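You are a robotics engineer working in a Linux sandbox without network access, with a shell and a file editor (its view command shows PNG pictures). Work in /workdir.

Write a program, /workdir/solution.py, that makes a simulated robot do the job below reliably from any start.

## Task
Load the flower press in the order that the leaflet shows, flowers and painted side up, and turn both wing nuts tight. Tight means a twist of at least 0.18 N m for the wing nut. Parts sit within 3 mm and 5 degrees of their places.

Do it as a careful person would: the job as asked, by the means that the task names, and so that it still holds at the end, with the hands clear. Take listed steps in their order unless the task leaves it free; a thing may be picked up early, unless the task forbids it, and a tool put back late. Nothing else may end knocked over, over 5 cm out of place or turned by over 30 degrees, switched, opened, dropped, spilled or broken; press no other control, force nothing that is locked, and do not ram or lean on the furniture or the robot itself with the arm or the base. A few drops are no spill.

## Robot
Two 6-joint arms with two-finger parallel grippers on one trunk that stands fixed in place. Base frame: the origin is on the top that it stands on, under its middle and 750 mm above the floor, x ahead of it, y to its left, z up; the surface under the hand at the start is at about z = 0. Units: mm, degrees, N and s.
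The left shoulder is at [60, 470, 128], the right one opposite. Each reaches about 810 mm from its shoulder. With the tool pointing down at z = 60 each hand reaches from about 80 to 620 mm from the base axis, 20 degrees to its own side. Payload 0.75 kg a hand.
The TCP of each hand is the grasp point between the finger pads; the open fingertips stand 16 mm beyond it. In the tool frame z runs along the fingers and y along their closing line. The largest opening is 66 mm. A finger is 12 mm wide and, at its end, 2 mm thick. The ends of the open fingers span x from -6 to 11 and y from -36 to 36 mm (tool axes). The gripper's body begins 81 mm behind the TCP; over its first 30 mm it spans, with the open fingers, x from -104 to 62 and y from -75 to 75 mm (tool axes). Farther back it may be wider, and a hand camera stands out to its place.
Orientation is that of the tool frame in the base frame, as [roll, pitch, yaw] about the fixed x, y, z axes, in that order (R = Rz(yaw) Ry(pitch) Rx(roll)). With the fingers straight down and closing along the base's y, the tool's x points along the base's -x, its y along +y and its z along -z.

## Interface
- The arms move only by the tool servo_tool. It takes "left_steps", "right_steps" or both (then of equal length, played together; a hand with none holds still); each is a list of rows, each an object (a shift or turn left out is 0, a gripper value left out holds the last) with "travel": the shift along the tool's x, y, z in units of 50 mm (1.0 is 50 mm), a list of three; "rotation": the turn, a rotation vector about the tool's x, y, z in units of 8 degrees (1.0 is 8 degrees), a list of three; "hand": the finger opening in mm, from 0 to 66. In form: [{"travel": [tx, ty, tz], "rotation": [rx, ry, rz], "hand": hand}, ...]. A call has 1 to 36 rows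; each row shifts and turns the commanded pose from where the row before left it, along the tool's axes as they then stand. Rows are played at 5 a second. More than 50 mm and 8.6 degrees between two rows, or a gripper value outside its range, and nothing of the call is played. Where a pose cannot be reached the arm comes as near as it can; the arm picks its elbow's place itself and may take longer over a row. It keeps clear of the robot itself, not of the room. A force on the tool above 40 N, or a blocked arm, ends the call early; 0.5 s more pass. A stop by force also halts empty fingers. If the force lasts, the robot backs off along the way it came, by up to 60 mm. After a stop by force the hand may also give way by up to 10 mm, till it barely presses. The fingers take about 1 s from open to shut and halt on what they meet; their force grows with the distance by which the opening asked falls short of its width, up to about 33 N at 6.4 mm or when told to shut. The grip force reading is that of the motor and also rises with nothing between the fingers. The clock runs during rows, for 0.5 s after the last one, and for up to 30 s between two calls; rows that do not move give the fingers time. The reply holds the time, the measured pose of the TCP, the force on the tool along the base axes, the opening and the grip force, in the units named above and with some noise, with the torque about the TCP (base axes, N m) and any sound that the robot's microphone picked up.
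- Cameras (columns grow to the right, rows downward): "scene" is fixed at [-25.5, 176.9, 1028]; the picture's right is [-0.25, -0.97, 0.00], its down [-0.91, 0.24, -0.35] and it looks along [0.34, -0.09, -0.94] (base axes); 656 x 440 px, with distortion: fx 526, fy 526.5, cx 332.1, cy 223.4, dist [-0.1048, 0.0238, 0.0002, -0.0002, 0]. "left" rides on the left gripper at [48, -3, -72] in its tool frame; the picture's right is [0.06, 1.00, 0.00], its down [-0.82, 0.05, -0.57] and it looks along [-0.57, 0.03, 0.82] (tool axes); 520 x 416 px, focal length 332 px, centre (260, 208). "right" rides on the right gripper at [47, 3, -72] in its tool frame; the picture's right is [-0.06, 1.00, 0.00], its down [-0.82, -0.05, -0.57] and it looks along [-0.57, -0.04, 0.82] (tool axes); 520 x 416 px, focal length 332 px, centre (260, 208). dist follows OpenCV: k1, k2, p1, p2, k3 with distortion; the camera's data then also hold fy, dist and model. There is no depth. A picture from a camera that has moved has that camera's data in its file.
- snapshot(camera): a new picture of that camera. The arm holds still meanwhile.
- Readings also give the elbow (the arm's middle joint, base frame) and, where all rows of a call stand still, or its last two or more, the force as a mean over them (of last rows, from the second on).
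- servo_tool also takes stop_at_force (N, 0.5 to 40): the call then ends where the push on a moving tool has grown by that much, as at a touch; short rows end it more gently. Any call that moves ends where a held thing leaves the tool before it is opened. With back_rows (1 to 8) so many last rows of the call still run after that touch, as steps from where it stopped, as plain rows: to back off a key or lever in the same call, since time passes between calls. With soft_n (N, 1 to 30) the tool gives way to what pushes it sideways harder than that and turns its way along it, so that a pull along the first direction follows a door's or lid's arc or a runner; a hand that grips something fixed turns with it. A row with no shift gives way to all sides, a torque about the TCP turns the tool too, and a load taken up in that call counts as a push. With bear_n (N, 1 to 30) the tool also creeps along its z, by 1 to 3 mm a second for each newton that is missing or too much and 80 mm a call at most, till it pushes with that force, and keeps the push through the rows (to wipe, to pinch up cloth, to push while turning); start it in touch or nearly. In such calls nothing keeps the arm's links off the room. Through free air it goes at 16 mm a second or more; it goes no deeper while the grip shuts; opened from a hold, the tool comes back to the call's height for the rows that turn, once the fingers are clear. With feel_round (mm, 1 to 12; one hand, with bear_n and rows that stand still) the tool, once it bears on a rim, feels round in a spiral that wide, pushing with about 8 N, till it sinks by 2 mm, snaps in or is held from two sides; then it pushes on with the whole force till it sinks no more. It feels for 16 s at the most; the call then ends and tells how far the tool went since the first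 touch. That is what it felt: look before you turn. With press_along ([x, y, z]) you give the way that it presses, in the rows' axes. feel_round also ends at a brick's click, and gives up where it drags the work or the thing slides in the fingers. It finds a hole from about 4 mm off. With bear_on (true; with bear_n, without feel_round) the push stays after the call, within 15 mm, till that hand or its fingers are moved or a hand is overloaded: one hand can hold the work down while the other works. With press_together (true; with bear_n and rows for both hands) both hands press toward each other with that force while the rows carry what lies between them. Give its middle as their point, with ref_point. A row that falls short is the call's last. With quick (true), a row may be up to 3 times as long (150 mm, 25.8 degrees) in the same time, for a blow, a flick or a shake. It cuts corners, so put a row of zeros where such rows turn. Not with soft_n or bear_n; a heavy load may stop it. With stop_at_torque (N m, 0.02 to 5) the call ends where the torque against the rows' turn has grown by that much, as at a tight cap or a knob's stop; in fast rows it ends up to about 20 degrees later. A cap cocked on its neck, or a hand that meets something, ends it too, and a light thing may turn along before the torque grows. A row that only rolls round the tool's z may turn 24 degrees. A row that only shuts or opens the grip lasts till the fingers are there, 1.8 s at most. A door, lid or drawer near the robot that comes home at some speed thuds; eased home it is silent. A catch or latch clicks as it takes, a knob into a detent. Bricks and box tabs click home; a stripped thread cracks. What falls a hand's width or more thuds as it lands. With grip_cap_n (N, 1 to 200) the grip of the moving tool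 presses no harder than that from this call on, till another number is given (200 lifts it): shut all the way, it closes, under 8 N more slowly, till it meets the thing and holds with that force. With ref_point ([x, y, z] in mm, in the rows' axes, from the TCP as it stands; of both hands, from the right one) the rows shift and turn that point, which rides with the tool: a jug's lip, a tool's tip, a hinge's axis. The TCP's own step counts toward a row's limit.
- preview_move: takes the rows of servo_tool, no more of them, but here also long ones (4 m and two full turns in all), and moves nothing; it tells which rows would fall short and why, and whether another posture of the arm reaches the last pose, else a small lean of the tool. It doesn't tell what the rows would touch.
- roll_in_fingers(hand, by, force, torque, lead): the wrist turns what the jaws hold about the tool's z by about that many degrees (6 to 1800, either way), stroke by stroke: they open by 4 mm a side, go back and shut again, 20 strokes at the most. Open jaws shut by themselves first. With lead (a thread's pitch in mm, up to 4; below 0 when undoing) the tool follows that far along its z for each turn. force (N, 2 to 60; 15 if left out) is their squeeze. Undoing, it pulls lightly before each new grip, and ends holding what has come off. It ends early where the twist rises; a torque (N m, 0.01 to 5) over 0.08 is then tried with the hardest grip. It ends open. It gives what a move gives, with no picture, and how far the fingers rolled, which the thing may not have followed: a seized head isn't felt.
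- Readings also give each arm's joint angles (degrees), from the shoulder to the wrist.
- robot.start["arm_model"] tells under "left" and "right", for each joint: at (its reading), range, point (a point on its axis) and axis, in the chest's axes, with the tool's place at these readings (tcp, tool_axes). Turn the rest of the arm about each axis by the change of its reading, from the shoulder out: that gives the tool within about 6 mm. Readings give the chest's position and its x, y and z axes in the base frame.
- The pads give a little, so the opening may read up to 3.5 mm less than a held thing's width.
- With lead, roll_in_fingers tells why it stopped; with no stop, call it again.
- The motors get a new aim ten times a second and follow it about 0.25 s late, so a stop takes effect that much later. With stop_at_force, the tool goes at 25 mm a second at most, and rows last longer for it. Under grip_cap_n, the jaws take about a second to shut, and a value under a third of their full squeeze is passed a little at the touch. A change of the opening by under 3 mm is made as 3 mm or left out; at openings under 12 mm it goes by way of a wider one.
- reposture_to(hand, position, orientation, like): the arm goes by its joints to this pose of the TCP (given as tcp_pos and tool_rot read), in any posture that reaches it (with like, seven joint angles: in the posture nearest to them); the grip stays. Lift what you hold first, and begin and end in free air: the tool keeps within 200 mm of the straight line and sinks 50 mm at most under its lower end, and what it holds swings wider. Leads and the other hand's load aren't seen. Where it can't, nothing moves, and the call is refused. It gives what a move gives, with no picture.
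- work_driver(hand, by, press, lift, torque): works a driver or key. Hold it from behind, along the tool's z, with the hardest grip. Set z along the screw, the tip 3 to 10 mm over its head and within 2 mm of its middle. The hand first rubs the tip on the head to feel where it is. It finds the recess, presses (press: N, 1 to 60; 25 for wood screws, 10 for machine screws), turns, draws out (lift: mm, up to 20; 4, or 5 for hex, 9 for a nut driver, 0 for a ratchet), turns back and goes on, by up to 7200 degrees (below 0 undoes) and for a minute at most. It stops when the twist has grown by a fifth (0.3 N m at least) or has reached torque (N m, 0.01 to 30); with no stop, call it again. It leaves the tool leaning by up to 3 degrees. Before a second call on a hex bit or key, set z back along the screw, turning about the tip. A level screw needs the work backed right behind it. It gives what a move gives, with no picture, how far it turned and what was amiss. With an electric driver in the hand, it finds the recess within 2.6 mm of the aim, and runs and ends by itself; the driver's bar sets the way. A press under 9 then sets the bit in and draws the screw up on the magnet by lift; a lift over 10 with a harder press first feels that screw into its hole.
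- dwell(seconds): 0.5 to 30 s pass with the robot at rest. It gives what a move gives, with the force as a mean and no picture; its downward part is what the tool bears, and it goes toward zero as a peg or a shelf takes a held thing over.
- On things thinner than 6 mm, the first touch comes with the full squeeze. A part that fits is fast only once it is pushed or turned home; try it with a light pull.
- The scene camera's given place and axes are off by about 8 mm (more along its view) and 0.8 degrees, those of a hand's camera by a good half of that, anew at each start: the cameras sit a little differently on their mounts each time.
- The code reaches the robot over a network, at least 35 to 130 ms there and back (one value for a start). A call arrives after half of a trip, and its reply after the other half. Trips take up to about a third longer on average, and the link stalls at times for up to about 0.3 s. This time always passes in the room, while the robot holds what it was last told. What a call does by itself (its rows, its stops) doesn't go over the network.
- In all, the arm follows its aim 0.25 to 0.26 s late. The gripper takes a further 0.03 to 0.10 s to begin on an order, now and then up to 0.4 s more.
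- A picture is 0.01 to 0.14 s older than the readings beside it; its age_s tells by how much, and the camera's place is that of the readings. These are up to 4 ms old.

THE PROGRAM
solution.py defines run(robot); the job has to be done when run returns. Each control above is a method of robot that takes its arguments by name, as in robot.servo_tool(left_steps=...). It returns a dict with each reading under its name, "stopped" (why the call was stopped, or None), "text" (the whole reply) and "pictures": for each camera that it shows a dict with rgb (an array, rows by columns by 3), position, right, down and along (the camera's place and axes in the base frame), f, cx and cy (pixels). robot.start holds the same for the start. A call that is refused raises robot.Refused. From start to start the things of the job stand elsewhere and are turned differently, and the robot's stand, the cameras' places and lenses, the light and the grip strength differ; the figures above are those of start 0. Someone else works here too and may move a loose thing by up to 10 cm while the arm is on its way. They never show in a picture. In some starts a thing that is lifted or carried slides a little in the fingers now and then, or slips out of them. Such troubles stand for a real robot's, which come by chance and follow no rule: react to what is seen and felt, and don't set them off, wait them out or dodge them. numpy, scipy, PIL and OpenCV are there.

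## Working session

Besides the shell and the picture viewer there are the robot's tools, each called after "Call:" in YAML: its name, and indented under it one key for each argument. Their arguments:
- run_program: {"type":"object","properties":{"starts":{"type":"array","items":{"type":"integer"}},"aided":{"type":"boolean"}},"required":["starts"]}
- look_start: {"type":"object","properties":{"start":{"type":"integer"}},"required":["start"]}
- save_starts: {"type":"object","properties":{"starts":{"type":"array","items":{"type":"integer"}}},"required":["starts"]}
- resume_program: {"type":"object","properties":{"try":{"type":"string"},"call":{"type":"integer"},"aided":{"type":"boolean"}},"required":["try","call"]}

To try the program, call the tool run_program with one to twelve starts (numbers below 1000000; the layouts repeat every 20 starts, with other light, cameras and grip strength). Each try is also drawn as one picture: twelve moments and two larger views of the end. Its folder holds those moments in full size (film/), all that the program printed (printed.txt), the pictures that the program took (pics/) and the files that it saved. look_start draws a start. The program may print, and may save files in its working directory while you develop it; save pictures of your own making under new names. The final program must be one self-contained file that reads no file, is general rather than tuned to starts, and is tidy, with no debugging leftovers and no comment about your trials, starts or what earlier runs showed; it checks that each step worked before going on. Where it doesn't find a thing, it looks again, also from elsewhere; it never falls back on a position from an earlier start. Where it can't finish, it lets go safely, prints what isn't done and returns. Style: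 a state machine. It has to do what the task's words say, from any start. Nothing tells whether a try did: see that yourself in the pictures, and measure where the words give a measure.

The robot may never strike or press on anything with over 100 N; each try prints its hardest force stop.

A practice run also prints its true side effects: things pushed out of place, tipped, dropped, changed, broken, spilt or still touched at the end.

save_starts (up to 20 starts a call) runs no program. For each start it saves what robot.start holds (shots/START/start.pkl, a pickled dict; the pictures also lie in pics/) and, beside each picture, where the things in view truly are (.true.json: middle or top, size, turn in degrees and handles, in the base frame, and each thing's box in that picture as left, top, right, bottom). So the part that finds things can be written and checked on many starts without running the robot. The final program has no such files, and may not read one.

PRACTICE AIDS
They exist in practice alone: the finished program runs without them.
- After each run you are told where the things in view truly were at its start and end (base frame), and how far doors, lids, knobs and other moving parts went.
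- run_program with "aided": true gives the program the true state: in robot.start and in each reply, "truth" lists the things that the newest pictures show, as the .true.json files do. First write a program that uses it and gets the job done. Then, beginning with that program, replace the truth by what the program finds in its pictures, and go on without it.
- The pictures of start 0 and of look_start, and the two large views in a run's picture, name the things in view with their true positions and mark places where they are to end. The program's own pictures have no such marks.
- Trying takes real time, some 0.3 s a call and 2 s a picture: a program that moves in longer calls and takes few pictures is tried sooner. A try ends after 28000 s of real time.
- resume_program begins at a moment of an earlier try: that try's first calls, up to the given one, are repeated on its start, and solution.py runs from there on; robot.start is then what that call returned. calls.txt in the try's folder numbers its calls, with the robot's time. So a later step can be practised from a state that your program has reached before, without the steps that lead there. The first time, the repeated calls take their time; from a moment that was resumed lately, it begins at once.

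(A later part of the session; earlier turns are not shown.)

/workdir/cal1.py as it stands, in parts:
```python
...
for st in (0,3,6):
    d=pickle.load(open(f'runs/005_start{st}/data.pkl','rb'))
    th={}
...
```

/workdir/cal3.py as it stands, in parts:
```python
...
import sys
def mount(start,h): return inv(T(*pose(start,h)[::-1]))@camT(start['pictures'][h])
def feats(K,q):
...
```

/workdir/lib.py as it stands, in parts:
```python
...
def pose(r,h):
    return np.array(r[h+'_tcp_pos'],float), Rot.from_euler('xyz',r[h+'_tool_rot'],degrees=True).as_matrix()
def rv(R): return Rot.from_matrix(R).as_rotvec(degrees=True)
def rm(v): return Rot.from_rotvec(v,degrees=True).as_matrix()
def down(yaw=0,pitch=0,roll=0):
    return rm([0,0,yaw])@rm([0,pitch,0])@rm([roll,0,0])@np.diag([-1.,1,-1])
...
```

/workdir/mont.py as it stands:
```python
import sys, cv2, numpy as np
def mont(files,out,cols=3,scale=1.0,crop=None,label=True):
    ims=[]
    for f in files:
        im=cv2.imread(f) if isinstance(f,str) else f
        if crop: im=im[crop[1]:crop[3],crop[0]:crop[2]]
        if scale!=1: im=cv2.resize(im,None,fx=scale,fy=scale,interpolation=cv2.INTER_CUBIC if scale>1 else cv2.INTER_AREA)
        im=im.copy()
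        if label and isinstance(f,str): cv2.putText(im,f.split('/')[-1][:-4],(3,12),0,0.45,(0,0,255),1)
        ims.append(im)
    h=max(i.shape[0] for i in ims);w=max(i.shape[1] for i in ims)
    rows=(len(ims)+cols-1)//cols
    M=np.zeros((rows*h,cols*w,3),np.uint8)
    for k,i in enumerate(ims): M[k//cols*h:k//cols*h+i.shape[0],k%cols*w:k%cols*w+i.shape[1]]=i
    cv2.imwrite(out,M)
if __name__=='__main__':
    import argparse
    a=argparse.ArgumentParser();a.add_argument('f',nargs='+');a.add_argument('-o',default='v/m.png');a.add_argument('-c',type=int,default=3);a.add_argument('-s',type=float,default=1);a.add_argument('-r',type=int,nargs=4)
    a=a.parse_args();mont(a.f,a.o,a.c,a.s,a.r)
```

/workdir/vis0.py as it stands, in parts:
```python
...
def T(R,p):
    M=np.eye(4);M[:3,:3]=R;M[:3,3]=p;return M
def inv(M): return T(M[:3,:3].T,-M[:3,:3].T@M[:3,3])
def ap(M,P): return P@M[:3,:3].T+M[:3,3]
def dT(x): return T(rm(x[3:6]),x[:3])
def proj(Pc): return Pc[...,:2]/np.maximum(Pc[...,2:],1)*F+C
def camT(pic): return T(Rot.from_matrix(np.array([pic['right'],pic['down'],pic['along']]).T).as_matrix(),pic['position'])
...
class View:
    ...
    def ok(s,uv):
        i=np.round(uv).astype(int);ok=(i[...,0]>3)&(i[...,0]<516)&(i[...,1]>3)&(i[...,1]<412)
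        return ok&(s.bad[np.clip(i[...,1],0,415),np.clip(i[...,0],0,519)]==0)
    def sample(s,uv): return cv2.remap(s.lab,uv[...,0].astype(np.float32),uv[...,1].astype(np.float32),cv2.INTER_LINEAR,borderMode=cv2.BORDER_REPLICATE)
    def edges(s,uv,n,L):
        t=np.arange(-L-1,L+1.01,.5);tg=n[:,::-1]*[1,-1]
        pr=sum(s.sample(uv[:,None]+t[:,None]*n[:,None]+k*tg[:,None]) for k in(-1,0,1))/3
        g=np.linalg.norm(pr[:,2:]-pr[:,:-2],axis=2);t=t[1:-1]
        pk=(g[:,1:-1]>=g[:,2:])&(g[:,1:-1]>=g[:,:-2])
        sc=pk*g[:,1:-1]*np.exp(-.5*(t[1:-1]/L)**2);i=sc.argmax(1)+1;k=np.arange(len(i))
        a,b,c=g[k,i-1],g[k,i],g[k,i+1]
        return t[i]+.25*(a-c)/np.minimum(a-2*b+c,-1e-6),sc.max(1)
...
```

```bash
cd /workdir; grep -v -E '^(left|chest|right_elbow|right_joint|right joints)' $(ls -d runs/* | tail -1)/out.txt
```

```text
from [0, 0, 25] [0.9 1.4 6.6] [-0.04  0.19  0.97  0.11 -0.75  0.15]
   still 1 [0.9 1.3 6.2] [-0.03  0.2   0.89  0.11 -0.67  0.15] [0.4, 0.3, 1.9]
   still 4 [0.6 1.1 5.9] [-0.05  0.25  0.74  0.11 -0.58  0.13] [0.9, 0.3, 1.6]
   still 10 [0.7 1.1 5.5] [-0.02  0.13  0.86  0.07 -0.71  0.16] [-0.2, -0.1, 2.4]
   still 30 [0.7 0.6 4.2] [-0.01  0.11  0.64  0.12 -0.56  0.16] [-0.3, -2.4, 0.7]
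   yaw [0.2 0.4 3.4] [-0.08  0.11  0.49  0.18 -0.49  0.09] [1.6, 2.5, 1.9]
   yaw [0.2 0.4 3.2] [-0.08  0.1   0.46  0.18 -0.46  0.09] [0.1, -0.4, 2.1]
   yaw [0.2 0.4 3. ] [-0.08  0.09  0.43  0.18 -0.42  0.09] [0.8, -0.5, 2.6]
from [0, 0, -25] [-0.4 -1.  -9.5] [-0.05 -0.92 -0.36  0.16  0.22  0.02]
   still 1 [-0.3 -0.9 -9.2] [-0.04 -0.94 -0.28  0.16  0.15  0.03] [0.2, 0.6, -4.5]
   still 4 [-0.2 -0.7 -8.8] [-0.02 -0.91 -0.25  0.11  0.18  0.06] [-0.1, 0.7, -3.7]
   still 10 [-0.3 -0.4 -8. ] [-0.09 -0.88 -0.14  0.2   0.09 -0.03] [1.0, 0.4, -3.4]
   still 30 [-0.1 -0.2 -6.4] [-0.07 -0.71 -0.1   0.18  0.11 -0.01] [1.3, 1.4, -1.1]
   yaw [-0.2 -0.4 -6.1] [-0.06 -0.75  0.02  0.15 -0.11  0.02] [-1.5, -1.9, -4.1]
   yaw [ 0.  -0.3 -5.7] [-0.06 -0.67 -0.02  0.18 -0.01  0.01] [-0.8, -2.8, -4.0]
   yaw [ 0.  -0.2 -5.5] [-0.06 -0.68  0.03  0.19 -0.05  0.1 ] [-0.8, -1.5, -3.3]
from [20, 20, 0] [ 2.4 -0.2 -7.6] [ 0.21 -1.37  0.74  0.13 -0.57  0.29]
   still 1 [ 1.9 -0.8 -8.4] [ 0.19 -1.25  0.38  0.13 -0.33  0.27] [5.6, 10.0, -0.6]
   still 4 [ 1.8 -0.8 -8.3] [ 0.18 -1.23  0.37  0.13 -0.34  0.26] [5.8, 10.1, 0.6]
   still 10 [ 1.6 -0.9 -7.9] [ 0.13 -1.14  0.3   0.22 -0.31  0.19] [5.2, 8.3, -0.8]
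   still 30 [ 1.5 -0.9 -6.6] [ 0.14 -1.02  0.35  0.17 -0.4   0.21] [4.5, 6.8, -0.7]
   yaw [ 1.4 -0.9 -6.5] [ 0.15 -0.94  0.25  0.12 -0.29  0.23] [4.5, 5.9, -0.3]
   yaw [ 1.4 -0.9 -6.4] [ 0.12 -0.9   0.21  0.2  -0.23  0.18] [3.6, 5.8, -0.4]
   yaw [ 1.4 -0.9 -6.2] [ 0.12 -0.89  0.23  0.2  -0.27  0.18] [3.0, 3.7, -0.8]
from [-20, -20, 0] [-1.2 -0.5  1.5] [-0.15  0.4  -0.35  0.12  0.14 -0.07]
   still 1 [-1.  -0.2  1.6] [-0.18  0.37 -0.28  0.21  0.15 -0.12] [-4.3, -8.9, -2.0]
   still 4 [-0.9 -0.1  1.7] [-0.18  0.34 -0.22  0.21  0.12 -0.11] [-3.2, -6.9, -1.8]
   still 10 [-0.7  0.   1.7] [-0.16  0.31 -0.16  0.21  0.09 -0.1 ] [-1.9, -5.5, -0.3]
   still 30 [-0.1  0.2  1.4] [-0.11  0.2  -0.05  0.21  0.09 -0.15] [-2.7, -4.8, -0.4]
   yaw [0.  0.2 1.4] [-0.1   0.19 -0.03  0.21  0.08 -0.14] [-2.9, -3.9, -0.1]
   yaw [0.  0.2 1.4] [-0.1   0.19 -0.03  0.21  0.08 -0.14] [-2.6, -4.8, -1.3]
   yaw [0.  0.2 1.4] [-0.1   0.19 -0.03  0.21  0.08 -0.14] [-2.0, -3.0, -1.7]
dwell [0.2 0.3 1.1] [-0.07  0.04  0.15  0.18 -0.09 -0.1 ]
time_s: 82.6
right_tcp_pos: [183.6, -58.7, 15.7]
right_tool_rot: [179.6, 0.4, 179.8]
right_wrist_force: [0.7, 1.6, 1.2]
right_wrist_torque: [0.0, 0.03, 0.02]
right_gripper_width: 0.0
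right_finger_force: 23.4
stopped in row 10 (right hand): the force on the tool changed by as much as was asked; the commanded pose now lies on the row's line, as far along as the tool got [180. -60.   0.]
after [-1.6 -3.5 -8.3] [-0.07 -1.14  0.04 -0.   -0.68 -0.07] [1.3, 1.6, -4.8]
time_s: 87.4
right_tcp_pos: [179.0, -59.3, 15.5]
right_tool_rot: [179.8, 0.4, -179.8]
right_wrist_force: [-0.7, -0.7, 12.5]
right_mean force: [0.22, 0.12, 4.93]
right_wrist_torque: [-0.38, 0.17, 0.04]
right_gripper_width: 0.0
right_finger_force: 24.5
after [ -1.9  -5.3 -16.6] [-0.01 -1.7  -0.87 -0.08  0.68  0.02] [0.0, 0.2, -5.1]
```

```bash
cd /workdir; cat > fing2.py <<'EOF'
from vis0 import *
from scipy.optimize import least_squares
def mount(start,h): return inv(T(*pose(start,h)[::-1]))@camT(start['pictures'][h])
S=[pickle.load(open(f'shots/{i}/start.pkl','rb')) for i in range(20)]
NM={}
for h in('left','right'):
    Ms=np.array([mount(s,h) for s in S]);NM[h]=T(Rot.from_matrix(Ms[:,:3,:3]).mean().as_matrix(),Ms[:,:3,3].mean(0))
    print(h,NM[h][:3,3],Ms[:,:3,3].std(0),rv(NM[h][:3,:3]),Rot.from_matrix(Ms[:,:3,:3]).as_rotvec(degrees=True).std(0))
pics=[];k=0
for s in S:
    for h in('left','right'): pics.append((k,h,s['pictures'][h],s[h+'_gripper_width']));k+=1
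for st in(0,3,6):
    d=pickle.load(open(f'runs/005_start{st}/data.pkl','rb'))
    for s in d['shots']:
        if s['tag']=='grip' and s['r'][s['cam']+'_gripper_width']>15: pics.append((2*st+(s['cam']=='right'),s['cam'],s['pic'],s['r'][s['cam']+'_gripper_width']))
# polyline: C, A', A, B, D
G0=np.array([[22,16,-20],[8,1.5,16],[8,0,16],[-4,0,16],[-20,2,-30.]])
segs=[(0,1,12),(2,3,8),(3,4,16)]
def pts(G,w):
    P=[];Tg=[]
    for sd in(-1,1):
        g=(G+[0,w/2,0])*[1,sd,1]
        for a,b,n in segs:
            t=np.linspace(.1,.9,n)[:,None];P.append(g[a]*(1-t)+g[b]*t);Tg.append(np.tile((g[b]-g[a])*-sd,(n,1)))
    return np.vstack(P),np.vstack(Tg)
def pe(G,w,M):
    P,Tg=pts(G,w);uv=proj(ap(inv(M),P));t=proj(ap(inv(M),P+.01*Tg))-uv;n=t[:,::-1]*[1,-1];return uv,n/np.linalg.norm(n,axis=1)[:,None]
V=[]
for k,h,p,w in pics:
    v=View(p);v.bad[:]=0;v.lab[...,1:]=0;v.lab[...,0]=np.minimum(v.lab[...,0],32);V.append(v)
X=np.zeros((40,6));G=G0.copy()
for i,(k,h,p,w) in enumerate(pics[:40]):
    best=[]
    for dz in range(-18,19,3):
        M=NM[h]@dT(np.array([0,0,dz,0,0,0.]));uv,n=pe(G,w,M);g=np.arange(-36,37,2.);Sh=np.stack(np.meshgrid(g,g),-1).reshape(-1,2);q=uv[None]+Sh[:,None]
        sc=np.clip(V[i].sample(q+2*n)[...,0]-V[i].sample(q-2*n)[...,0],-10,10).sum(1);j=sc.argmax();best.append((sc[j],-Sh[j,0]*(97-dz)/F,-Sh[j,1]*(97-dz)/F,dz))
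    X[k,:3]=max(best)[1:]
for L in(10,8,6,4,3,2,2):
    meas=[]
    for (k,h,p,w),v in zip(pics,V):
        uv,n=pe(G,w,NM[h]@dT(X[k]));d,g=v.edges(uv,n,L);meas.append((uv+d[:,None]*n,n,(g>2)&v.ok(uv)))
    def res(x):
        G=x[:15].reshape(5,3);X=x[15:].reshape(40,6)
        r=[((pe(G,w,NM[h]@dT(X[k]))[0]-m[0])*m[1]).sum(1)*m[2] for (k,h,p,w),m in zip(pics,meas)]
        return np.r_[np.concatenate(r),(X/[3,3,6,.3,.3,.3]).ravel()*.3,(G-G0).ravel()*.02,(G[[2,3],2].mean()-16)*10,(G[1,[0,2]]-G[2,[0,2]])*10]
    from scipy.sparse import lil_matrix
    sp=lil_matrix((len(res(np.r_[G.ravel(),X.ravel()])),255));sp[:,:15]=1;n=72
    for i,p in enumerate(pics): sp[i*n:(i+1)*n,15+6*p[0]:21+6*p[0]]=1
    for j in range(240): sp[len(pics)*n+j,15+j]=1
    s=least_squares(res,np.r_[G.ravel(),X.ravel()],loss='soft_l1',f_scale=L/6,jac_sparsity=sp,max_nfev=25,x_scale='jac');G=s.x[:15].reshape(5,3);X=s.x[15:].reshape(40,6)
    print(L,np.median(abs(s.fun[:len(pics)*n])))
print(G,X.mean(0),X.std(0));print(X[[0,1,6,7,12,13]]);print(abs(X).max(0))
EOF
time python3 fing2.py
```

```text
left [ 47.59  -2.76 -72.47] [0.27 0.21 0.25] [-28.07 -26.45  83.62] [0.06 0.05 0.06]
right [ 47.56   2.86 -71.22] [0.27 0.29 0.11] [-26.85 -28.54  90.2 ] [0.05 0.07 0.07]
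10 0.16072422466108005
8 0.06788338813140737
6 0.07592005671907964
4 0.03953739315364267
3 0.06737771834179984
2 0.01879054599697501
2 0.0
[[-62.03  63.14 154.39]
 [  5.14   6.65  16.2 ]
 [  5.14   0.19  16.2 ]
 [ -3.25   0.01  15.8 ]
 [  4.9   -4.1   52.2 ]] [-0.54 -0.15  2.1  -0.12  0.08  0.11] [2.54 2.34 6.12 0.82 0.7  0.54]
[[-0.77 -0.14 17.13  0.18  0.18 -0.28]
 [-5.81  3.52 -2.39  0.47  0.09 -0.13]
 [-1.3   0.61  4.59  1.42  0.55  0.19]
 [-2.    1.41 -9.05  1.53 -0.25 -0.58]
 [ 0.39  4.13 -2.26  1.1  -0.15  0.03]
 [ 2.27  3.33  2.15  0.36 -1.1  -0.04]]
[ 7.18  6.85 17.13  2.18  3.01  2.53]
real	0m41.755s
user	0m41.386s
sys	0m0.672s
```

```bash
cd /workdir; sed -i 's/(G\[\[2,3\],2\].mean()-16)\*10,/(G[[2,3],2].mean()-16)*10,(G[[0,4],2]-G0[[0,4],2])*100,(G[1,1]-1.8)*10,/; s/^G0=.*/G0=np.array([[17,8,-10],[7,1.8,16],[7,0,16],[-5,0,16],[-20,1,-25.]])/; s/X\/\[3,3,6,.3,.3,.3\]).ravel()\*.3/X\/[3,3,6,.3,.3,.3]).ravel()*.6/' fing2.py; cat >> fing2.py <<'EOF'
from mont import mont
ims=[]
for i in(0,7,13,29,42,44):
    k,h,p,w=pics[i];im=p['rgb'][...,::-1].copy()
    for u in pe(G,w,NM[h]@dT(X[k]))[0]:
        if 0<u[0]<519 and 0<u[1]<415: cv2.circle(im,(int(round(u[0])),int(round(u[1]))),1,(0,0,255),-1)
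    ims.append(im[90:])
mont(ims,'v/m.png',3,.8)
EOF
time python3 fing2.py
```

```text
left [ 47.59  -2.76 -72.47] [0.27 0.21 0.25] [-28.07 -26.45  83.62] [0.06 0.05 0.06]
right [ 47.56   2.86 -71.22] [0.27 0.29 0.11] [-26.85 -28.54  90.2 ] [0.05 0.07 0.07]
10 0.26252505692244543
8 0.23940573644737873
6 0.2025251540246728
4 0.1513140040362855
3 0.13661892495830083
2 0.12353924561395611
2 0.12277580009404457
[[ 13.81  12.41 -10.  ]
 [  8.19   1.78  16.09]
 [  8.19   0.22  16.09]
 [ -1.47   0.13  15.92]
 [-15.84   4.04 -25.  ]] [-0.13  1.05 -3.73  0.01 -0.11  0.05] [4.2  4.25 7.25 0.4  2.22 1.57]
[[ -1.41   2.36 -12.94  -0.33   5.36  -3.43]
 [ -5.02   1.    -3.61  -0.35  -0.4   -0.01]
 [ -0.43  -3.63   3.17  -0.69   0.1    0.11]
 [ -2.16  -1.88 -10.21   0.33  -0.25  -0.3 ]
 [  0.33   4.16  -6.02   0.06  -0.04   0.33]
 [  0.55   4.23  -2.3   -0.55  -0.21  -0.09]]
[11.5  13.22 27.81  1.4   5.48  4.37]
real	0m37.200s
user	0m37.042s
sys	0m0.508s
```

View /workdir/v/m.png

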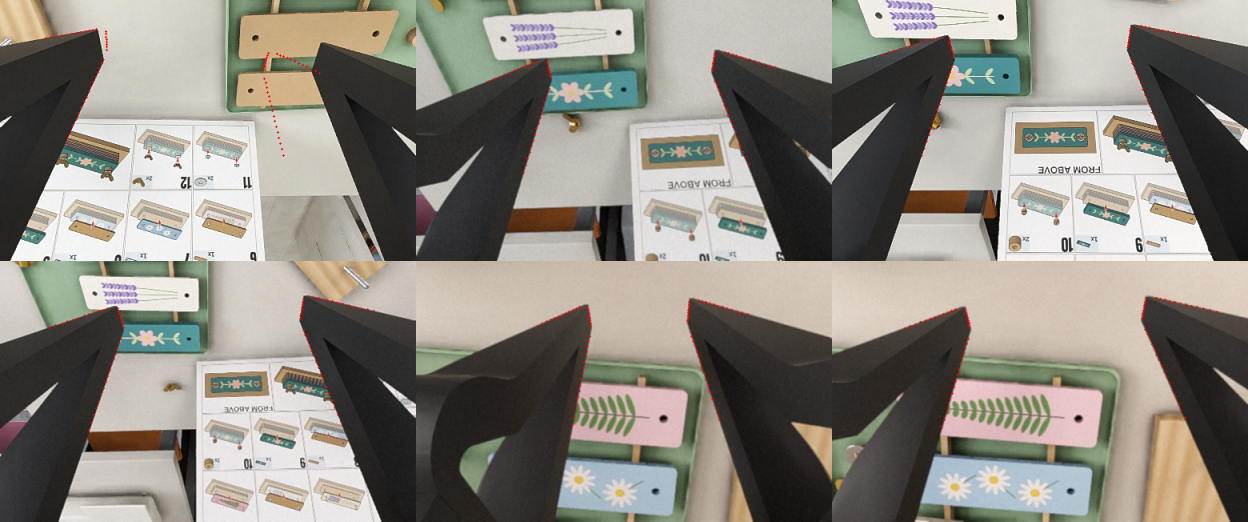

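```bash
cd /workdir
cat > col.py <<'EOF'
from vis0 import *
import json,collections
St=collections.defaultdict(list)
for i in range(20):
    s=pickle.load(open(f'shots/{i}/start.pkl','rb'))
    for h in('left','right'):
        p=s['pictures'][h];rgb=cv2.GaussianBlur(p['rgb'].astype(np.float32),(0,0),1)+1
        ch=np.dstack([np.log(rgb[...,0]/rgb[...,1]),np.log(rgb[...,2]/rgb[...,1]),rgb[...,1]])
        top=ch[:200].reshape(-1,3);m=top[(top[:,2]>130)&(top[:,2]<252)&(abs(top[:,0])<.12)&(abs(top[:,1])<.16)]
        Hh,a,b=np.histogram2d(m[:,0],m[:,1],[np.arange(-.12,.121,.01),np.arange(-.16,.161,.01)]);Hh=cv2.GaussianBlur(Hh,(0,0),1);k=np.unravel_index(Hh.argmax(),Hh.shape)
        w=np.median(m[(abs(m[:,0]-a[k[0]]-.005)<.02)&(abs(m[:,1]-b[k[1]]-.005)<.02)],0);St['table'].append(w)
        Tc=camT(p)
        for t in json.load(open(f'shots/{i}/pics/000_{h}.true.json'))['things']:
            if t['size'][0] in(170,210,270,37):
                g=np.stack(np.meshgrid(np.linspace(-.45,.45,30)*t['size'][0],np.linspace(-.4,.4,10)*t['size'][1],[0]),-1).reshape(-1,3)
                if t['size'][0]==37:
                    x0,y0,x1,y1=t['box'];c=ch[y0:y1,x0:x1].reshape(-1,3);c=c[(c[:,1]<-.7)&(c[:,2]>40)]
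                else:
                    uv=proj(ap(inv(Tc)@T(rm([0,0,t['yaw']]),t['centre'][:2]+[16]),g)).astype(int);uv=uv[(uv>=0).all(1)&(uv<[520,416]).all(1)]
                    c=ch[uv[:,1],uv[:,0]];c=c[c[:,2]>85]
                    if t['size'][0]==270: c=c[(c[:,0]-w[0]<-.1)&(c[:,1]-w[1]<-.08)]
                if len(c)>60:
                    c=np.median(c,0);St[t['name']].append([c[0]-w[0],c[1]-w[1],c[2]/w[2]])
for k,v in St.items(): print(k,len(v),*[np.percentile(np.array(v)[:,j],[0,10,50,90,100]) for j in range(3)])
EOF
python3 col.py; python3 -c "
from vis0 import *
from mont import mont
ims=[]
for st,h in((3,'right'),(3,'left'),(0,'right')):
    d=pickle.load(open(f'calb{st}.pkl','rb'))
    x,y=np.meshgrid(np.arange(520,190,-.7),np.arange(190,-190,-.7)+(-350 if h=='right' and st==3 else -250 if h=='right' else 260),indexing='ij');P=np.dstack([x,y,x*0+14]);L=[]
    for o in d['out']:
        if o['s']['cam']==h and o['e']<.3:
            v=View(o['s']['pic']);uv=proj(ap(inv(o['Tc']),P)).astype(np.float32);im=cv2.remap(v.rgb[...,::-1],uv[...,0],uv[...,1],1).astype(np.float32);im[~v.ok(uv)]=np.nan;L.append(im)
    ims.append(np.nan_to_num(np.nanmedian(L,0)).astype(np.uint8))
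mont(ims,'v/m.png',3)
" 2>/dev/null
```

```text
Traceback (most recent call last):
  File "/workdir/col.py", line 17, in <module>
    x0,y0,x1,y1=t['box'];c=ch[y0:y1,x0:x1].reshape(-1,3);c=c[(c[:,1]<-.7)&(c[:,2]>40)]
                ~^^^^^^^
KeyError: 'box'
```

View /workdir/v/m.png

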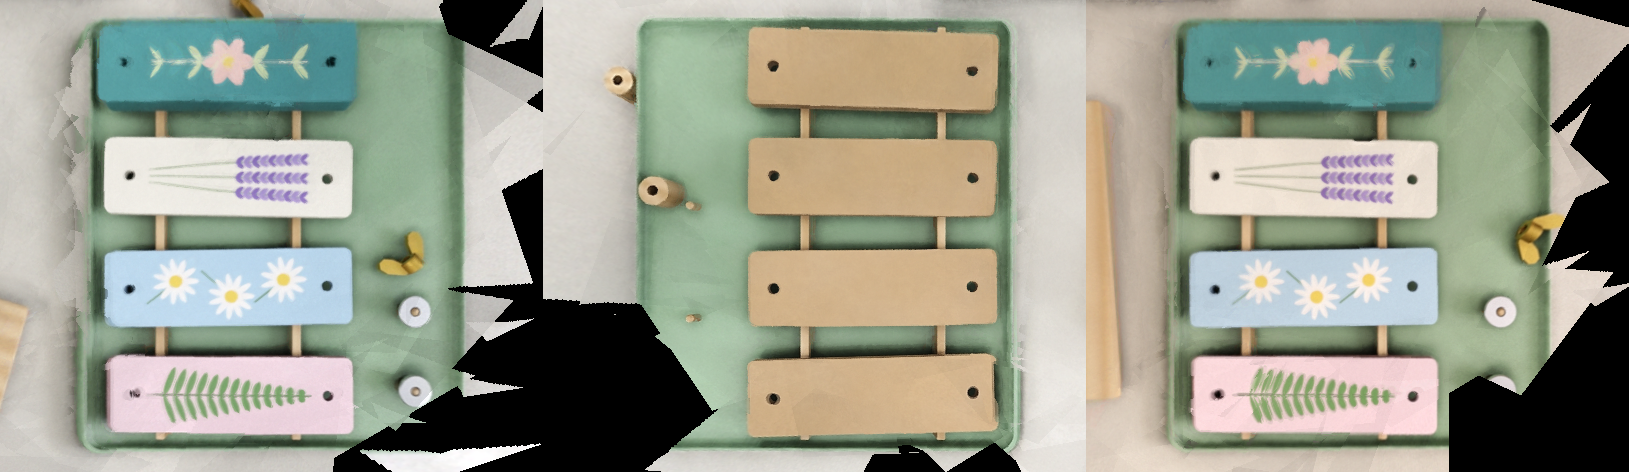

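```bash
cd /workdir; sed -i "s/if t\['size'\]\[0\] in(170,210,270,37):/if t['size'][0] in(170,210,270,37) and 'box' in t:/" col.py; python3 col.py; python3 - <<'EOF'
import json
for i in range(20):
    for c in('scene','left','right'):
        for t in json.load(open(f'/workdir/shots/{i}/pics/000_{c}.true.json'))['things']:
            if 'leaf' in t['name']: print(i,c,t); break
import pickle
d=pickle.load(open('/workdir/runs/005_start3/data.pkl','rb'))
print({t['name']:t for s in d['shots'] for t in s['truth'] if 'leaf' in t['name'] or t['name'] not in('corrugated card','washer','wing nut','bobbin spacer') and t['size'][0] not in(170,210,270)})
EOF
```

```text
table 40 [nan nan nan nan nan] [nan nan nan nan nan] [nan nan nan nan nan]
flower press base 33 [nan nan nan nan nan] [nan nan nan nan nan] [nan nan nan nan nan]
corrugated card 62 [-0.21  0.13  0.14  0.15  0.16] [-0.27 -0.25 -0.23 -0.21 -0.18] [0.59 0.75 0.79 0.84 0.88]
lavender blotter 20 [nan nan nan nan nan] [nan nan nan nan nan] [nan nan nan nan nan]
daisy blotter 20 [nan nan nan nan nan] [nan nan nan nan nan] [nan nan nan nan nan]
painted top board 19 [-0.65 -0.62 -0.57 -0.33 -0.27] [-0.05  0.01  0.05  0.06  0.07] [0.65 0.69 0.71 0.76 0.78]
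wing nut 18 [nan nan nan nan nan] [nan nan nan nan nan] [nan nan nan nan nan]
blotter tray 5 [-0.2  -0.2  -0.18 -0.17 -0.17] [-0.17 -0.17 -0.15 -0.14 -0.14] [0.72 0.72 0.75 0.81 0.82]
card tray 2 [-0.18 -0.18 -0.18 -0.17 -0.17] [-0.16 -0.16 -0.14 -0.13 -0.13] [0.74 0.75 0.8  0.85 0.86]
fern blotter 2 [-0.08 -0.06 -0.01  0.05  0.07] [-0.15 -0.13 -0.05  0.03  0.05] [0.77 0.8  0.91 1.02 1.04]
14 scene {'name': 'press leaflet', 'centre': [630.0, -50.0, 133.0], 'size': [420.0, 193.0, 265.0], 'yaw': -90.0, 'tilt': 0, 'foot_top_z': [0.0, 265.0], 'box': [152, 13, 327, 195]}
14 left {'name': 'press leaflet', 'centre': [630.0, -50.0, 133.0], 'size': [420.0, 193.0, 265.0], 'yaw': -90.0, 'tilt': 0, 'foot_top_z': [0.0, 265.0], 'box': [0, 235, 356, 416]}
14 right {'name': 'press leaflet', 'centre': [630.0, -50.0, 133.0], 'size': [420.0, 193.0, 265.0], 'yaw': -90.0, 'tilt': 0, 'foot_top_z': [0.0, 265.0], 'box': [246, 209, 520, 416]}
{}
numpy/_core/fromnumeric.py:3860: RuntimeWarning: Mean of empty slice.
  return _methods._mean(a, axis=axis, dtype=dtype,
numpy/_core/_methods.py:136: RuntimeWarning: invalid value encountered in divide
  ret = um.true_divide(
```

```bash
cd /workdir; sed -i 's/np.percentile(np/np.nanpercentile(np/' col.py; python3 col.py 2>/dev/null; python3 -c "
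from mont import mont
mont([f'shots/{i}/pics/000_right.png' for i in range(8,20)],'v/m.png',4,.75)"
```

```text
table 40 [-0.04 -0.01  0.02  0.05  0.07] [-0.08 -0.07 -0.04 -0.02 -0.01] [171.19 181.73 203.35 222.77 245.85]
flower press base 33 [0.1  0.1  0.11 0.13 0.13] [-0.22 -0.21 -0.18 -0.17 -0.17] [0.83 0.85 0.89 0.92 0.94]
corrugated card 62 [-0.21  0.13  0.14  0.15  0.16] [-0.27 -0.25 -0.23 -0.21 -0.18] [0.59 0.75 0.79 0.84 0.88]
lavender blotter 20 [-0.03 -0.03 -0.01 -0.01 -0.  ] [-0.01 -0.    0.01  0.03  0.04] [0.94 1.   1.11 1.15 1.16]
daisy blotter 20 [-0.17 -0.17 -0.15 -0.13 -0.12] [0.04 0.07 0.11 0.13 0.16] [0.99 1.   1.04 1.08 1.13]
painted top board 19 [-0.65 -0.62 -0.57 -0.33 -0.27] [-0.05  0.01  0.05  0.06  0.07] [0.65 0.69 0.71 0.76 0.78]
wing nut 18 [0.12 0.15 0.2  0.25 0.26] [-0.95 -0.87 -0.81 -0.74 -0.73] [0.41 0.44 0.58 0.67 0.73]
blotter tray 5 [-0.2  -0.2  -0.18 -0.17 -0.17] [-0.17 -0.17 -0.15 -0.14 -0.14] [0.72 0.72 0.75 0.81 0.82]
card tray 2 [-0.18 -0.18 -0.18 -0.17 -0.17] [-0.16 -0.16 -0.14 -0.13 -0.13] [0.74 0.75 0.8  0.85 0.86]
fern blotter 2 [-0.08 -0.06 -0.01  0.05  0.07] [-0.15 -0.13 -0.05  0.03  0.05] [0.77 0.8  0.91 1.02 1.04]
```

View /workdir/v/m.png

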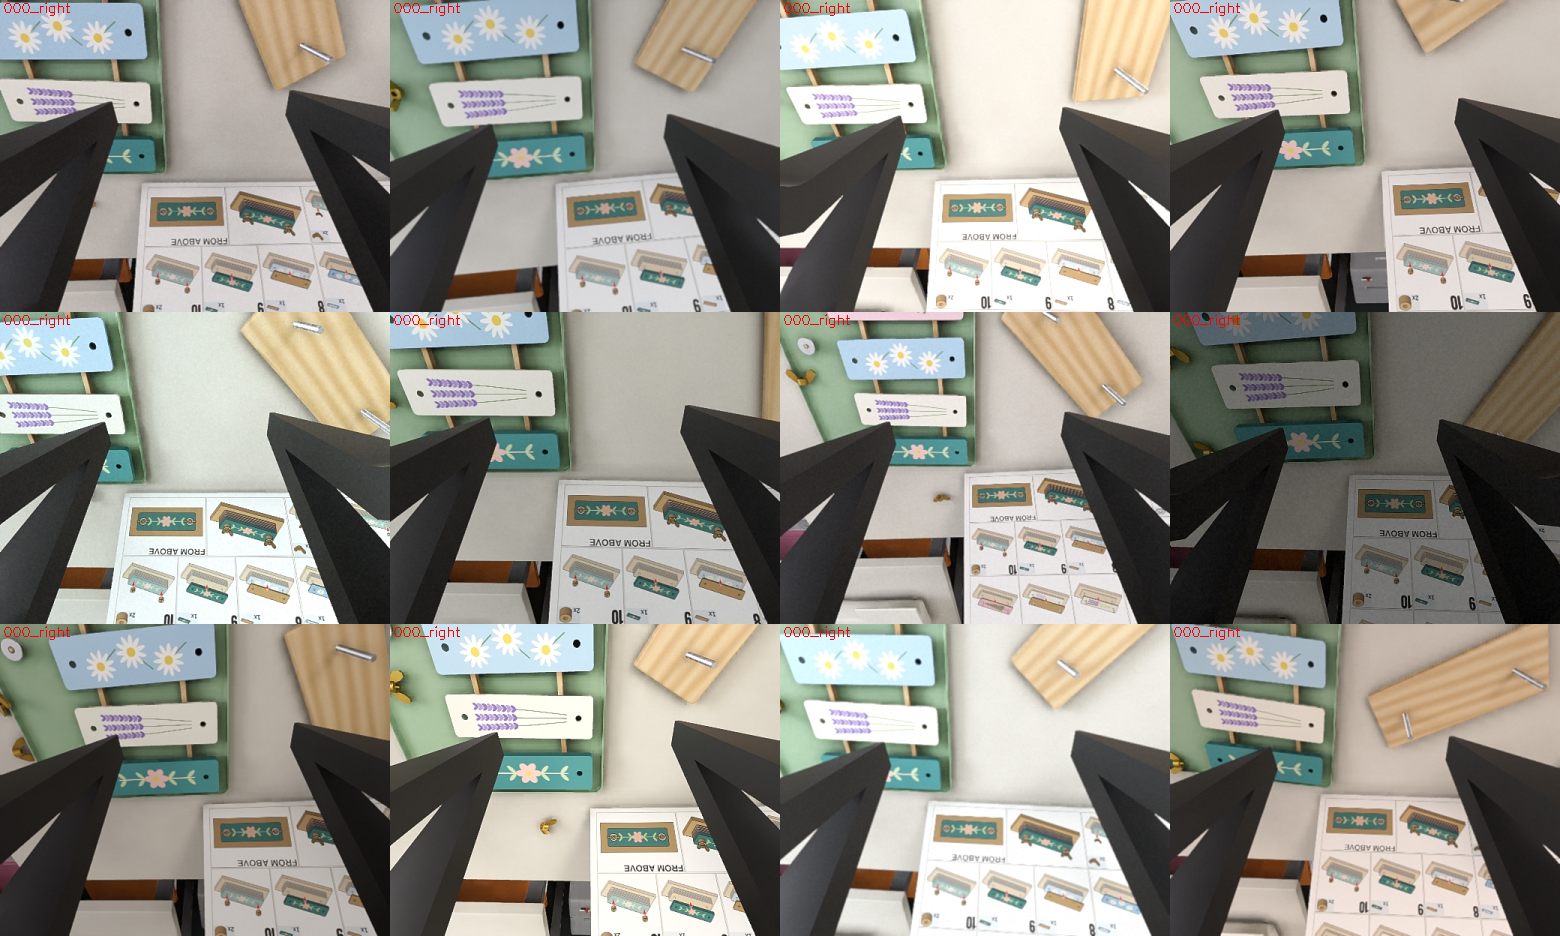

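```bash
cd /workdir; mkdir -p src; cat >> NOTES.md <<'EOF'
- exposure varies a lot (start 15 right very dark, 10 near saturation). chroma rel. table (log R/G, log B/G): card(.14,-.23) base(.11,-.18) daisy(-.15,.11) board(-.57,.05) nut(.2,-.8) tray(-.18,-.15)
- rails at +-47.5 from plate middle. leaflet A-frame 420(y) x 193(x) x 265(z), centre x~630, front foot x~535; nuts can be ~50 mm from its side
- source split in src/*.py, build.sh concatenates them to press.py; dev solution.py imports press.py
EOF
cat > src/a_head.py <<'EOF'
"""Loads the flower press in the leaflet's order and tightens both wing nuts.

Lengths are in mm, angles in degrees. A pose is a 4 x 4 matrix. "Read" poses are those the motors
report; "true" poses include the joint and camera errors, which each arm measures with its own camera.
"""
import itertools

import cv2
import numpy as np

# Parts
PLATE_LENGTH, PLATE_WIDTH, HOLE_X, HOLE_R = 170.0, 52.0, 68.0, 3.5
THICKNESS = {"card": 4.0, "lavender": 4.0, "fern": 4.0, "daisy": 4.0, "board": 10.0}
BASE_LENGTH, BASE_WIDTH, BASE_TOP, BASE_SIDE = 209.0, 83.3, 14.2, 10.5
BOLT_R, BOLT_TOP = 3.0, 81.0
RAIL_TOP, TRAY_FLOOR = 14.0, 5.0

# Hand, in the tool frame. The finger's outline is given from its inner face at the tip.
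FINGER = np.array([[13.8, 12.4, -10.0], [8.2, 1.8, 16.1], [8.2, 0.2, 16.1], [-1.5, 0.1, 15.9], [-15.8, 4.0, -25.0]])
TIP_X, TIP_Z, OPEN = 3.3, 16.0, 66.0
TRAVEL_Z = 125.0

# Joint friction: the middle and the half width of the band of commands in which a joint stays put.
BAND_MIDDLE = np.array([0.0, -0.35, 0.15, 0.1, -0.1, 0.0])
BAND = np.array([0.27, 0.85, 0.65, 0.3, 0.5, 0.3])

X, Y, Z = np.eye(3)


class Trouble(Exception):
    """A step did not work out."""


# ---------------------------------------------------------------- geometry

def rot(vector):
    return cv2.Rodrigues(np.radians(np.asarray(vector, float)))[0]


def rotvec(matrix):
    return np.degrees(cv2.Rodrigues(np.ascontiguousarray(matrix[:3, :3]))[0].ravel())


def frame(rotation=None, position=(0, 0, 0)):
    pose = np.eye(4)
    if rotation is not None:
        pose[:3, :3] = rotation
    pose[:3, 3] = position
    return pose


def shift(x=0.0, y=0.0, z=0.0):
    return frame(None, (x, y, z))


def turn(axis, angle):
    return frame(rot(np.asarray(axis, float) * angle))


def flat(x, y, z, yaw):
    return frame(rot(Z * yaw), (x, y, z))


def twist(six):
    return frame(rot(six[3:]), six[:3])


def untwist(pose):
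    return np.r_[pose[:3, 3], rotvec(pose)]


def inv(pose):
    return frame(pose[:3, :3].T, -pose[:3, :3].T @ pose[:3, 3])


def apply(pose, points):
    return np.asarray(points, float) @ pose[:3, :3].T + pose[:3, 3]


def unit(vector):
    return vector / (np.linalg.norm(vector, axis=-1, keepdims=True) + 1e-12)


def heading(pose):
    return np.degrees(np.arctan2(pose[1, 0], pose[0, 0]))


def tilt(pose):
    return np.degrees(np.arccos(np.clip(pose[2, 2], -1, 1)))


def wrap(angle, period=360.0):
    return (angle + period / 2) % period - period / 2


def apart(a, b):
    """Level distance between two poses."""
    return np.linalg.norm(a[:2, 3] - b[:2, 3])


def pointing_down(position, yaw, pitch=0.0):
    """A tool pose whose camera faces along the heading yaw; pitch turns its gaze toward the vertical."""
    return frame(rot(Z * yaw) @ rot(Y * pitch) @ np.diag([-1.0, 1.0, -1.0]), position)


def gauss_newton(residuals, x, rounds, step=0.01):
    """Minimises the sum of squares of what residuals(x) gives; returns x and the normal matrix."""
    for _ in range(rounds):
        r = residuals(x)
        jac = np.stack([(residuals(x + e * step) - r) / step for e in np.eye(len(x))], 1)
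        normal = jac.T @ jac + 1e-9 * np.eye(len(x))
        x = x - np.linalg.solve(normal, jac.T @ r)
    return x, normal


class Chain:
    """The kinematics of one arm."""

    MOVING = [0, 1, 3, 4, 5, 6]

    def __init__(self, start, side):
        model = start["arm_model"][side]
        chest = frame(np.array(start["chest axes"]).T, start["chest position"])
        self.home = np.array(model["at"])[self.MOVING]
        self.limits = np.array(model["range"])[self.MOVING]
        self.points = apply(chest, np.array(model["point"])[self.MOVING])
        self.axes = unit(np.array(model["axis"])[self.MOVING] @ chest[:3, :3].T)
        self.tool = read_pose(start, side)
        self.shoulder = self.points[1]

    def forward(self, q):
        """The tool's pose, and each joint's axis and a point on it."""
        pose, axes, points = np.eye(4), [], []
        for axis, point, angle in zip(self.axes, self.points, q - self.home):
            axes.append(pose[:3, :3] @ axis)
            points.append(pose[:3, :3] @ point + pose[:3, 3])
            rotation = rot(axis * angle)
            pose = pose @ frame(rotation, point - rotation @ point)
        return pose @ self.tool, np.array(axes), np.array(points)

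    def pose(self, q):
        return self.forward(q)[0]

    def jacobian(self, q):
        pose, axes, points = self.forward(q)
        return pose, np.vstack([np.radians(np.cross(axes, pose[:3, 3] - points)).T, axes.T])

    def inverse(self, pose, q=None):
        """Joint angles for a pose, elbow up and wrist unflipped unless q says otherwise; None if there are none."""
        seeded = q is not None
        if not seeded:
            q = self.home * [1, 1, 1, 0, 1, 1]
            way, was = pose[:2, 3] - self.shoulder[:2], self.tool[:2, 3] - self.shoulder[:2]
            q[0] += self.axes[0, 2] * wrap(np.degrees(np.arctan2(way[1], way[0]) - np.arctan2(was[1], was[0])))
            rest = self.pose(q)[:3, :3].T @ pose[:3, :3]
            spin = np.degrees(np.arctan2(rest[1, 0] - rest[0, 1], rest[0, 0] + rest[1, 1]))
            q[5] += spin * np.sign(self.axes[5] @ self.tool[:3, 2])
        for _ in range(40):
            now, jac = self.jacobian(q)
            error = np.r_[pose[:3, 3] - now[:3, 3], rotvec(pose[:3, :3] @ now[:3, :3].T)]
            if np.abs(error).max() < 2e-3:
                return q if seeded else np.r_[q[:5], wrap(q[5])]
            change = np.linalg.solve(jac.T @ jac + 1e-6 * np.eye(6), jac.T @ error)
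            q = q + change * min(1.0, 20 / np.abs(change).max())
        return None

    def margin(self, q):
        """Degrees left to the nearest joint limit, stretched elbow or straight wrist."""
        if q is None:
            return -1e3
        return min((q - self.limits[:, 0]).min(), (self.limits[:, 1] - q).min(), q[2] - 12, q[4] - 12)


def read_pose(reply, side):
    roll, pitch, yaw = reply[side + "_tool_rot"]
    return frame(rot(Z * yaw) @ rot(Y * pitch) @ rot(X * roll), reply[side + "_tcp_pos"])


def camera_pose(picture):
    u, _, vt = np.linalg.svd(np.array([picture["right"], picture["down"], picture["along"]], float).T)
    return frame(u @ vt, picture["position"])

EOF
cat > src/b_view.py <<'EOF'

# ---------------------------------------------------------------- outlines
# An outline is, for an eye given in the thing's frame: edge points, outward normals and tangents.

def join(*outlines):
    return tuple(np.vstack(parts) for parts in zip(*outlines))


def level_edge(points, normals):
    return points, normals, np.cross(Z, normals)


def slab_outline(eye, length, width, height):
    """The silhouette of a slab with round corners whose top is at z = 0."""
    xs, ys = np.linspace(6 - length / 2, length / 2 - 6, 40), np.linspace(6 - width / 2, width / 2 - 6, 16)
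    points = np.array([(x, s * width / 2, 0) for s in (1, -1) for x in xs]
                      + [(s * length / 2, y, 0) for s in (1, -1) for y in ys])
    normals = np.array([Y * s for s in (1, -1) for _ in xs] + [X * s for s in (1, -1) for _ in ys])
    points[((eye - points) * normals).sum(1) > 0, 2] = -height
    return level_edge(points, normals)


def circle_outline(centre, radius, count=16, eye=None, side=0):
    """A level circle; with an eye, only its near (side 1) or far (side -1) part."""
    angles = np.arange(count) * 2 * np.pi / count
    normals = np.c_[np.cos(angles), np.sin(angles), 0 * angles]
    if side:
        normals = normals[side * (normals @ (eye - centre) - radius) > 0]
    return level_edge(centre + radius * normals, normals)


def rod_outline(eye, centre, radius, low, high, count):
    """The two flanks of an upright cylinder."""
    way = eye[:2] - centre[:2]
    middle, half = np.arctan2(way[1], way[0]), np.arccos(min(1.0, radius / (np.linalg.norm(way) + 1e-6)))
    normals = np.repeat([[np.cos(a), np.sin(a), 0] for a in (middle + half, middle - half)], count, 0)
    points = np.r_[centre[:2], 0] + radius * normals + np.outer(np.tile(np.linspace(low, high, count), 2), Z)
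    return points, normals, np.tile(Z, (2 * count, 1))


def plate_outline(kind):
    def outline(eye):
        return join(slab_outline(eye, PLATE_LENGTH, PLATE_WIDTH, THICKNESS[kind]),
                    circle_outline(X * HOLE_X, HOLE_R), circle_outline(-X * HOLE_X, HOLE_R))
    return outline


def behind_box(eye, points, low, high):
    """Which points a box hides from the eye."""
    ray = points - eye + 1e-9
    a, b = (np.asarray(low) - eye) / ray, (np.asarray(high) - eye) / ray
    enter, leave = np.minimum(a, b).max(1), np.maximum(a, b).min(1)
    return (enter < leave) & (enter < 1) & (leave > 0)


def base_outline(stack, covered=(0.0, 0.0)):
    """The base under plates of this height; covered tells how far other parts reach up each bolt beyond that."""
    def outline(eye):
        parts, top = [slab_outline(eye, BASE_LENGTH, BASE_WIDTH, BASE_SIDE)], BOLT_TOP - BASE_TOP
        for x, extra in zip((HOLE_X, -HOLE_X), covered):
            low = stack + extra + 4
            if low < top - 3:
                parts.append(rod_outline(eye, X * x, BOLT_R, low, top - 2, max(4, int((top - low) / 3))))
                parts.append(circle_outline(np.array([x, 0, top - 0.3]), BOLT_R - 0.1, 24, eye, -1))
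        points, normals, tangents = join(*parts)
        half = np.array([PLATE_LENGTH / 2 + 3, PLATE_WIDTH / 2 + 3, 0])
        keep = ~behind_box(eye, points, -half, half + Z * (stack + 1)) | (stack == 0)
        return points[keep], normals[keep], tangents[keep]
    return outline


def finger_outline(opening):
    def outline(eye):
        parts = []
        for s in (1, -1):
            corners = (FINGER + Y * opening / 2) * [1, s, 1]
            for a, b, count, normal in ((0, 1, 14, X), (2, 3, 10, -Y * s), (3, 4, 16, -Y * s)):
                along = np.linspace(0.1, 0.9, count)[:, None]
                parts.append((corners[a] + along * (corners[b] - corners[a]), np.tile(normal, (count, 1)),
                              np.tile(unit(corners[b] - corners[a]), (count, 1))))
        return join(*parts)
    return outline


# ---------------------------------------------------------------- pictures

# Colours as log(red / green) and log(blue / green) against the table, with how far they may stray.
COLOURS = {
    "tan": (0.135, -0.23, 0.085, 0.125), "tray": (-0.2, -0.16, 0.11, 0.11), "pink": (0.1, 0.04, 0.06, 0.06),
    "blue": (-0.16, 0.12, 0.1, 0.075), "teal": (-0.75, 0.04, 0.5, 0.13), "purple": (0.14, 0.33, 0.16, 0.22),
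    "plain": (0.0, 0.0, 0.055, 0.065), "brass": (0.28, -1.2, 0.3, 0.72),
}


class Fit:
    """An outline laid onto a picture: its pose, how well the edges agree, and how firmly they fix the pose."""

    def __init__(self, pose, share=0.0, count=0, firmness=None):
        self.pose, self.share, self.count, self.firmness = pose, share, count, firmness

    def good(self, share=0.62, count=40):
        return self.share >= share and self.count >= count


class View:
    """One picture from a hand's camera, evened out in brightness and colour."""

    def __init__(self, arm, picture, opening):
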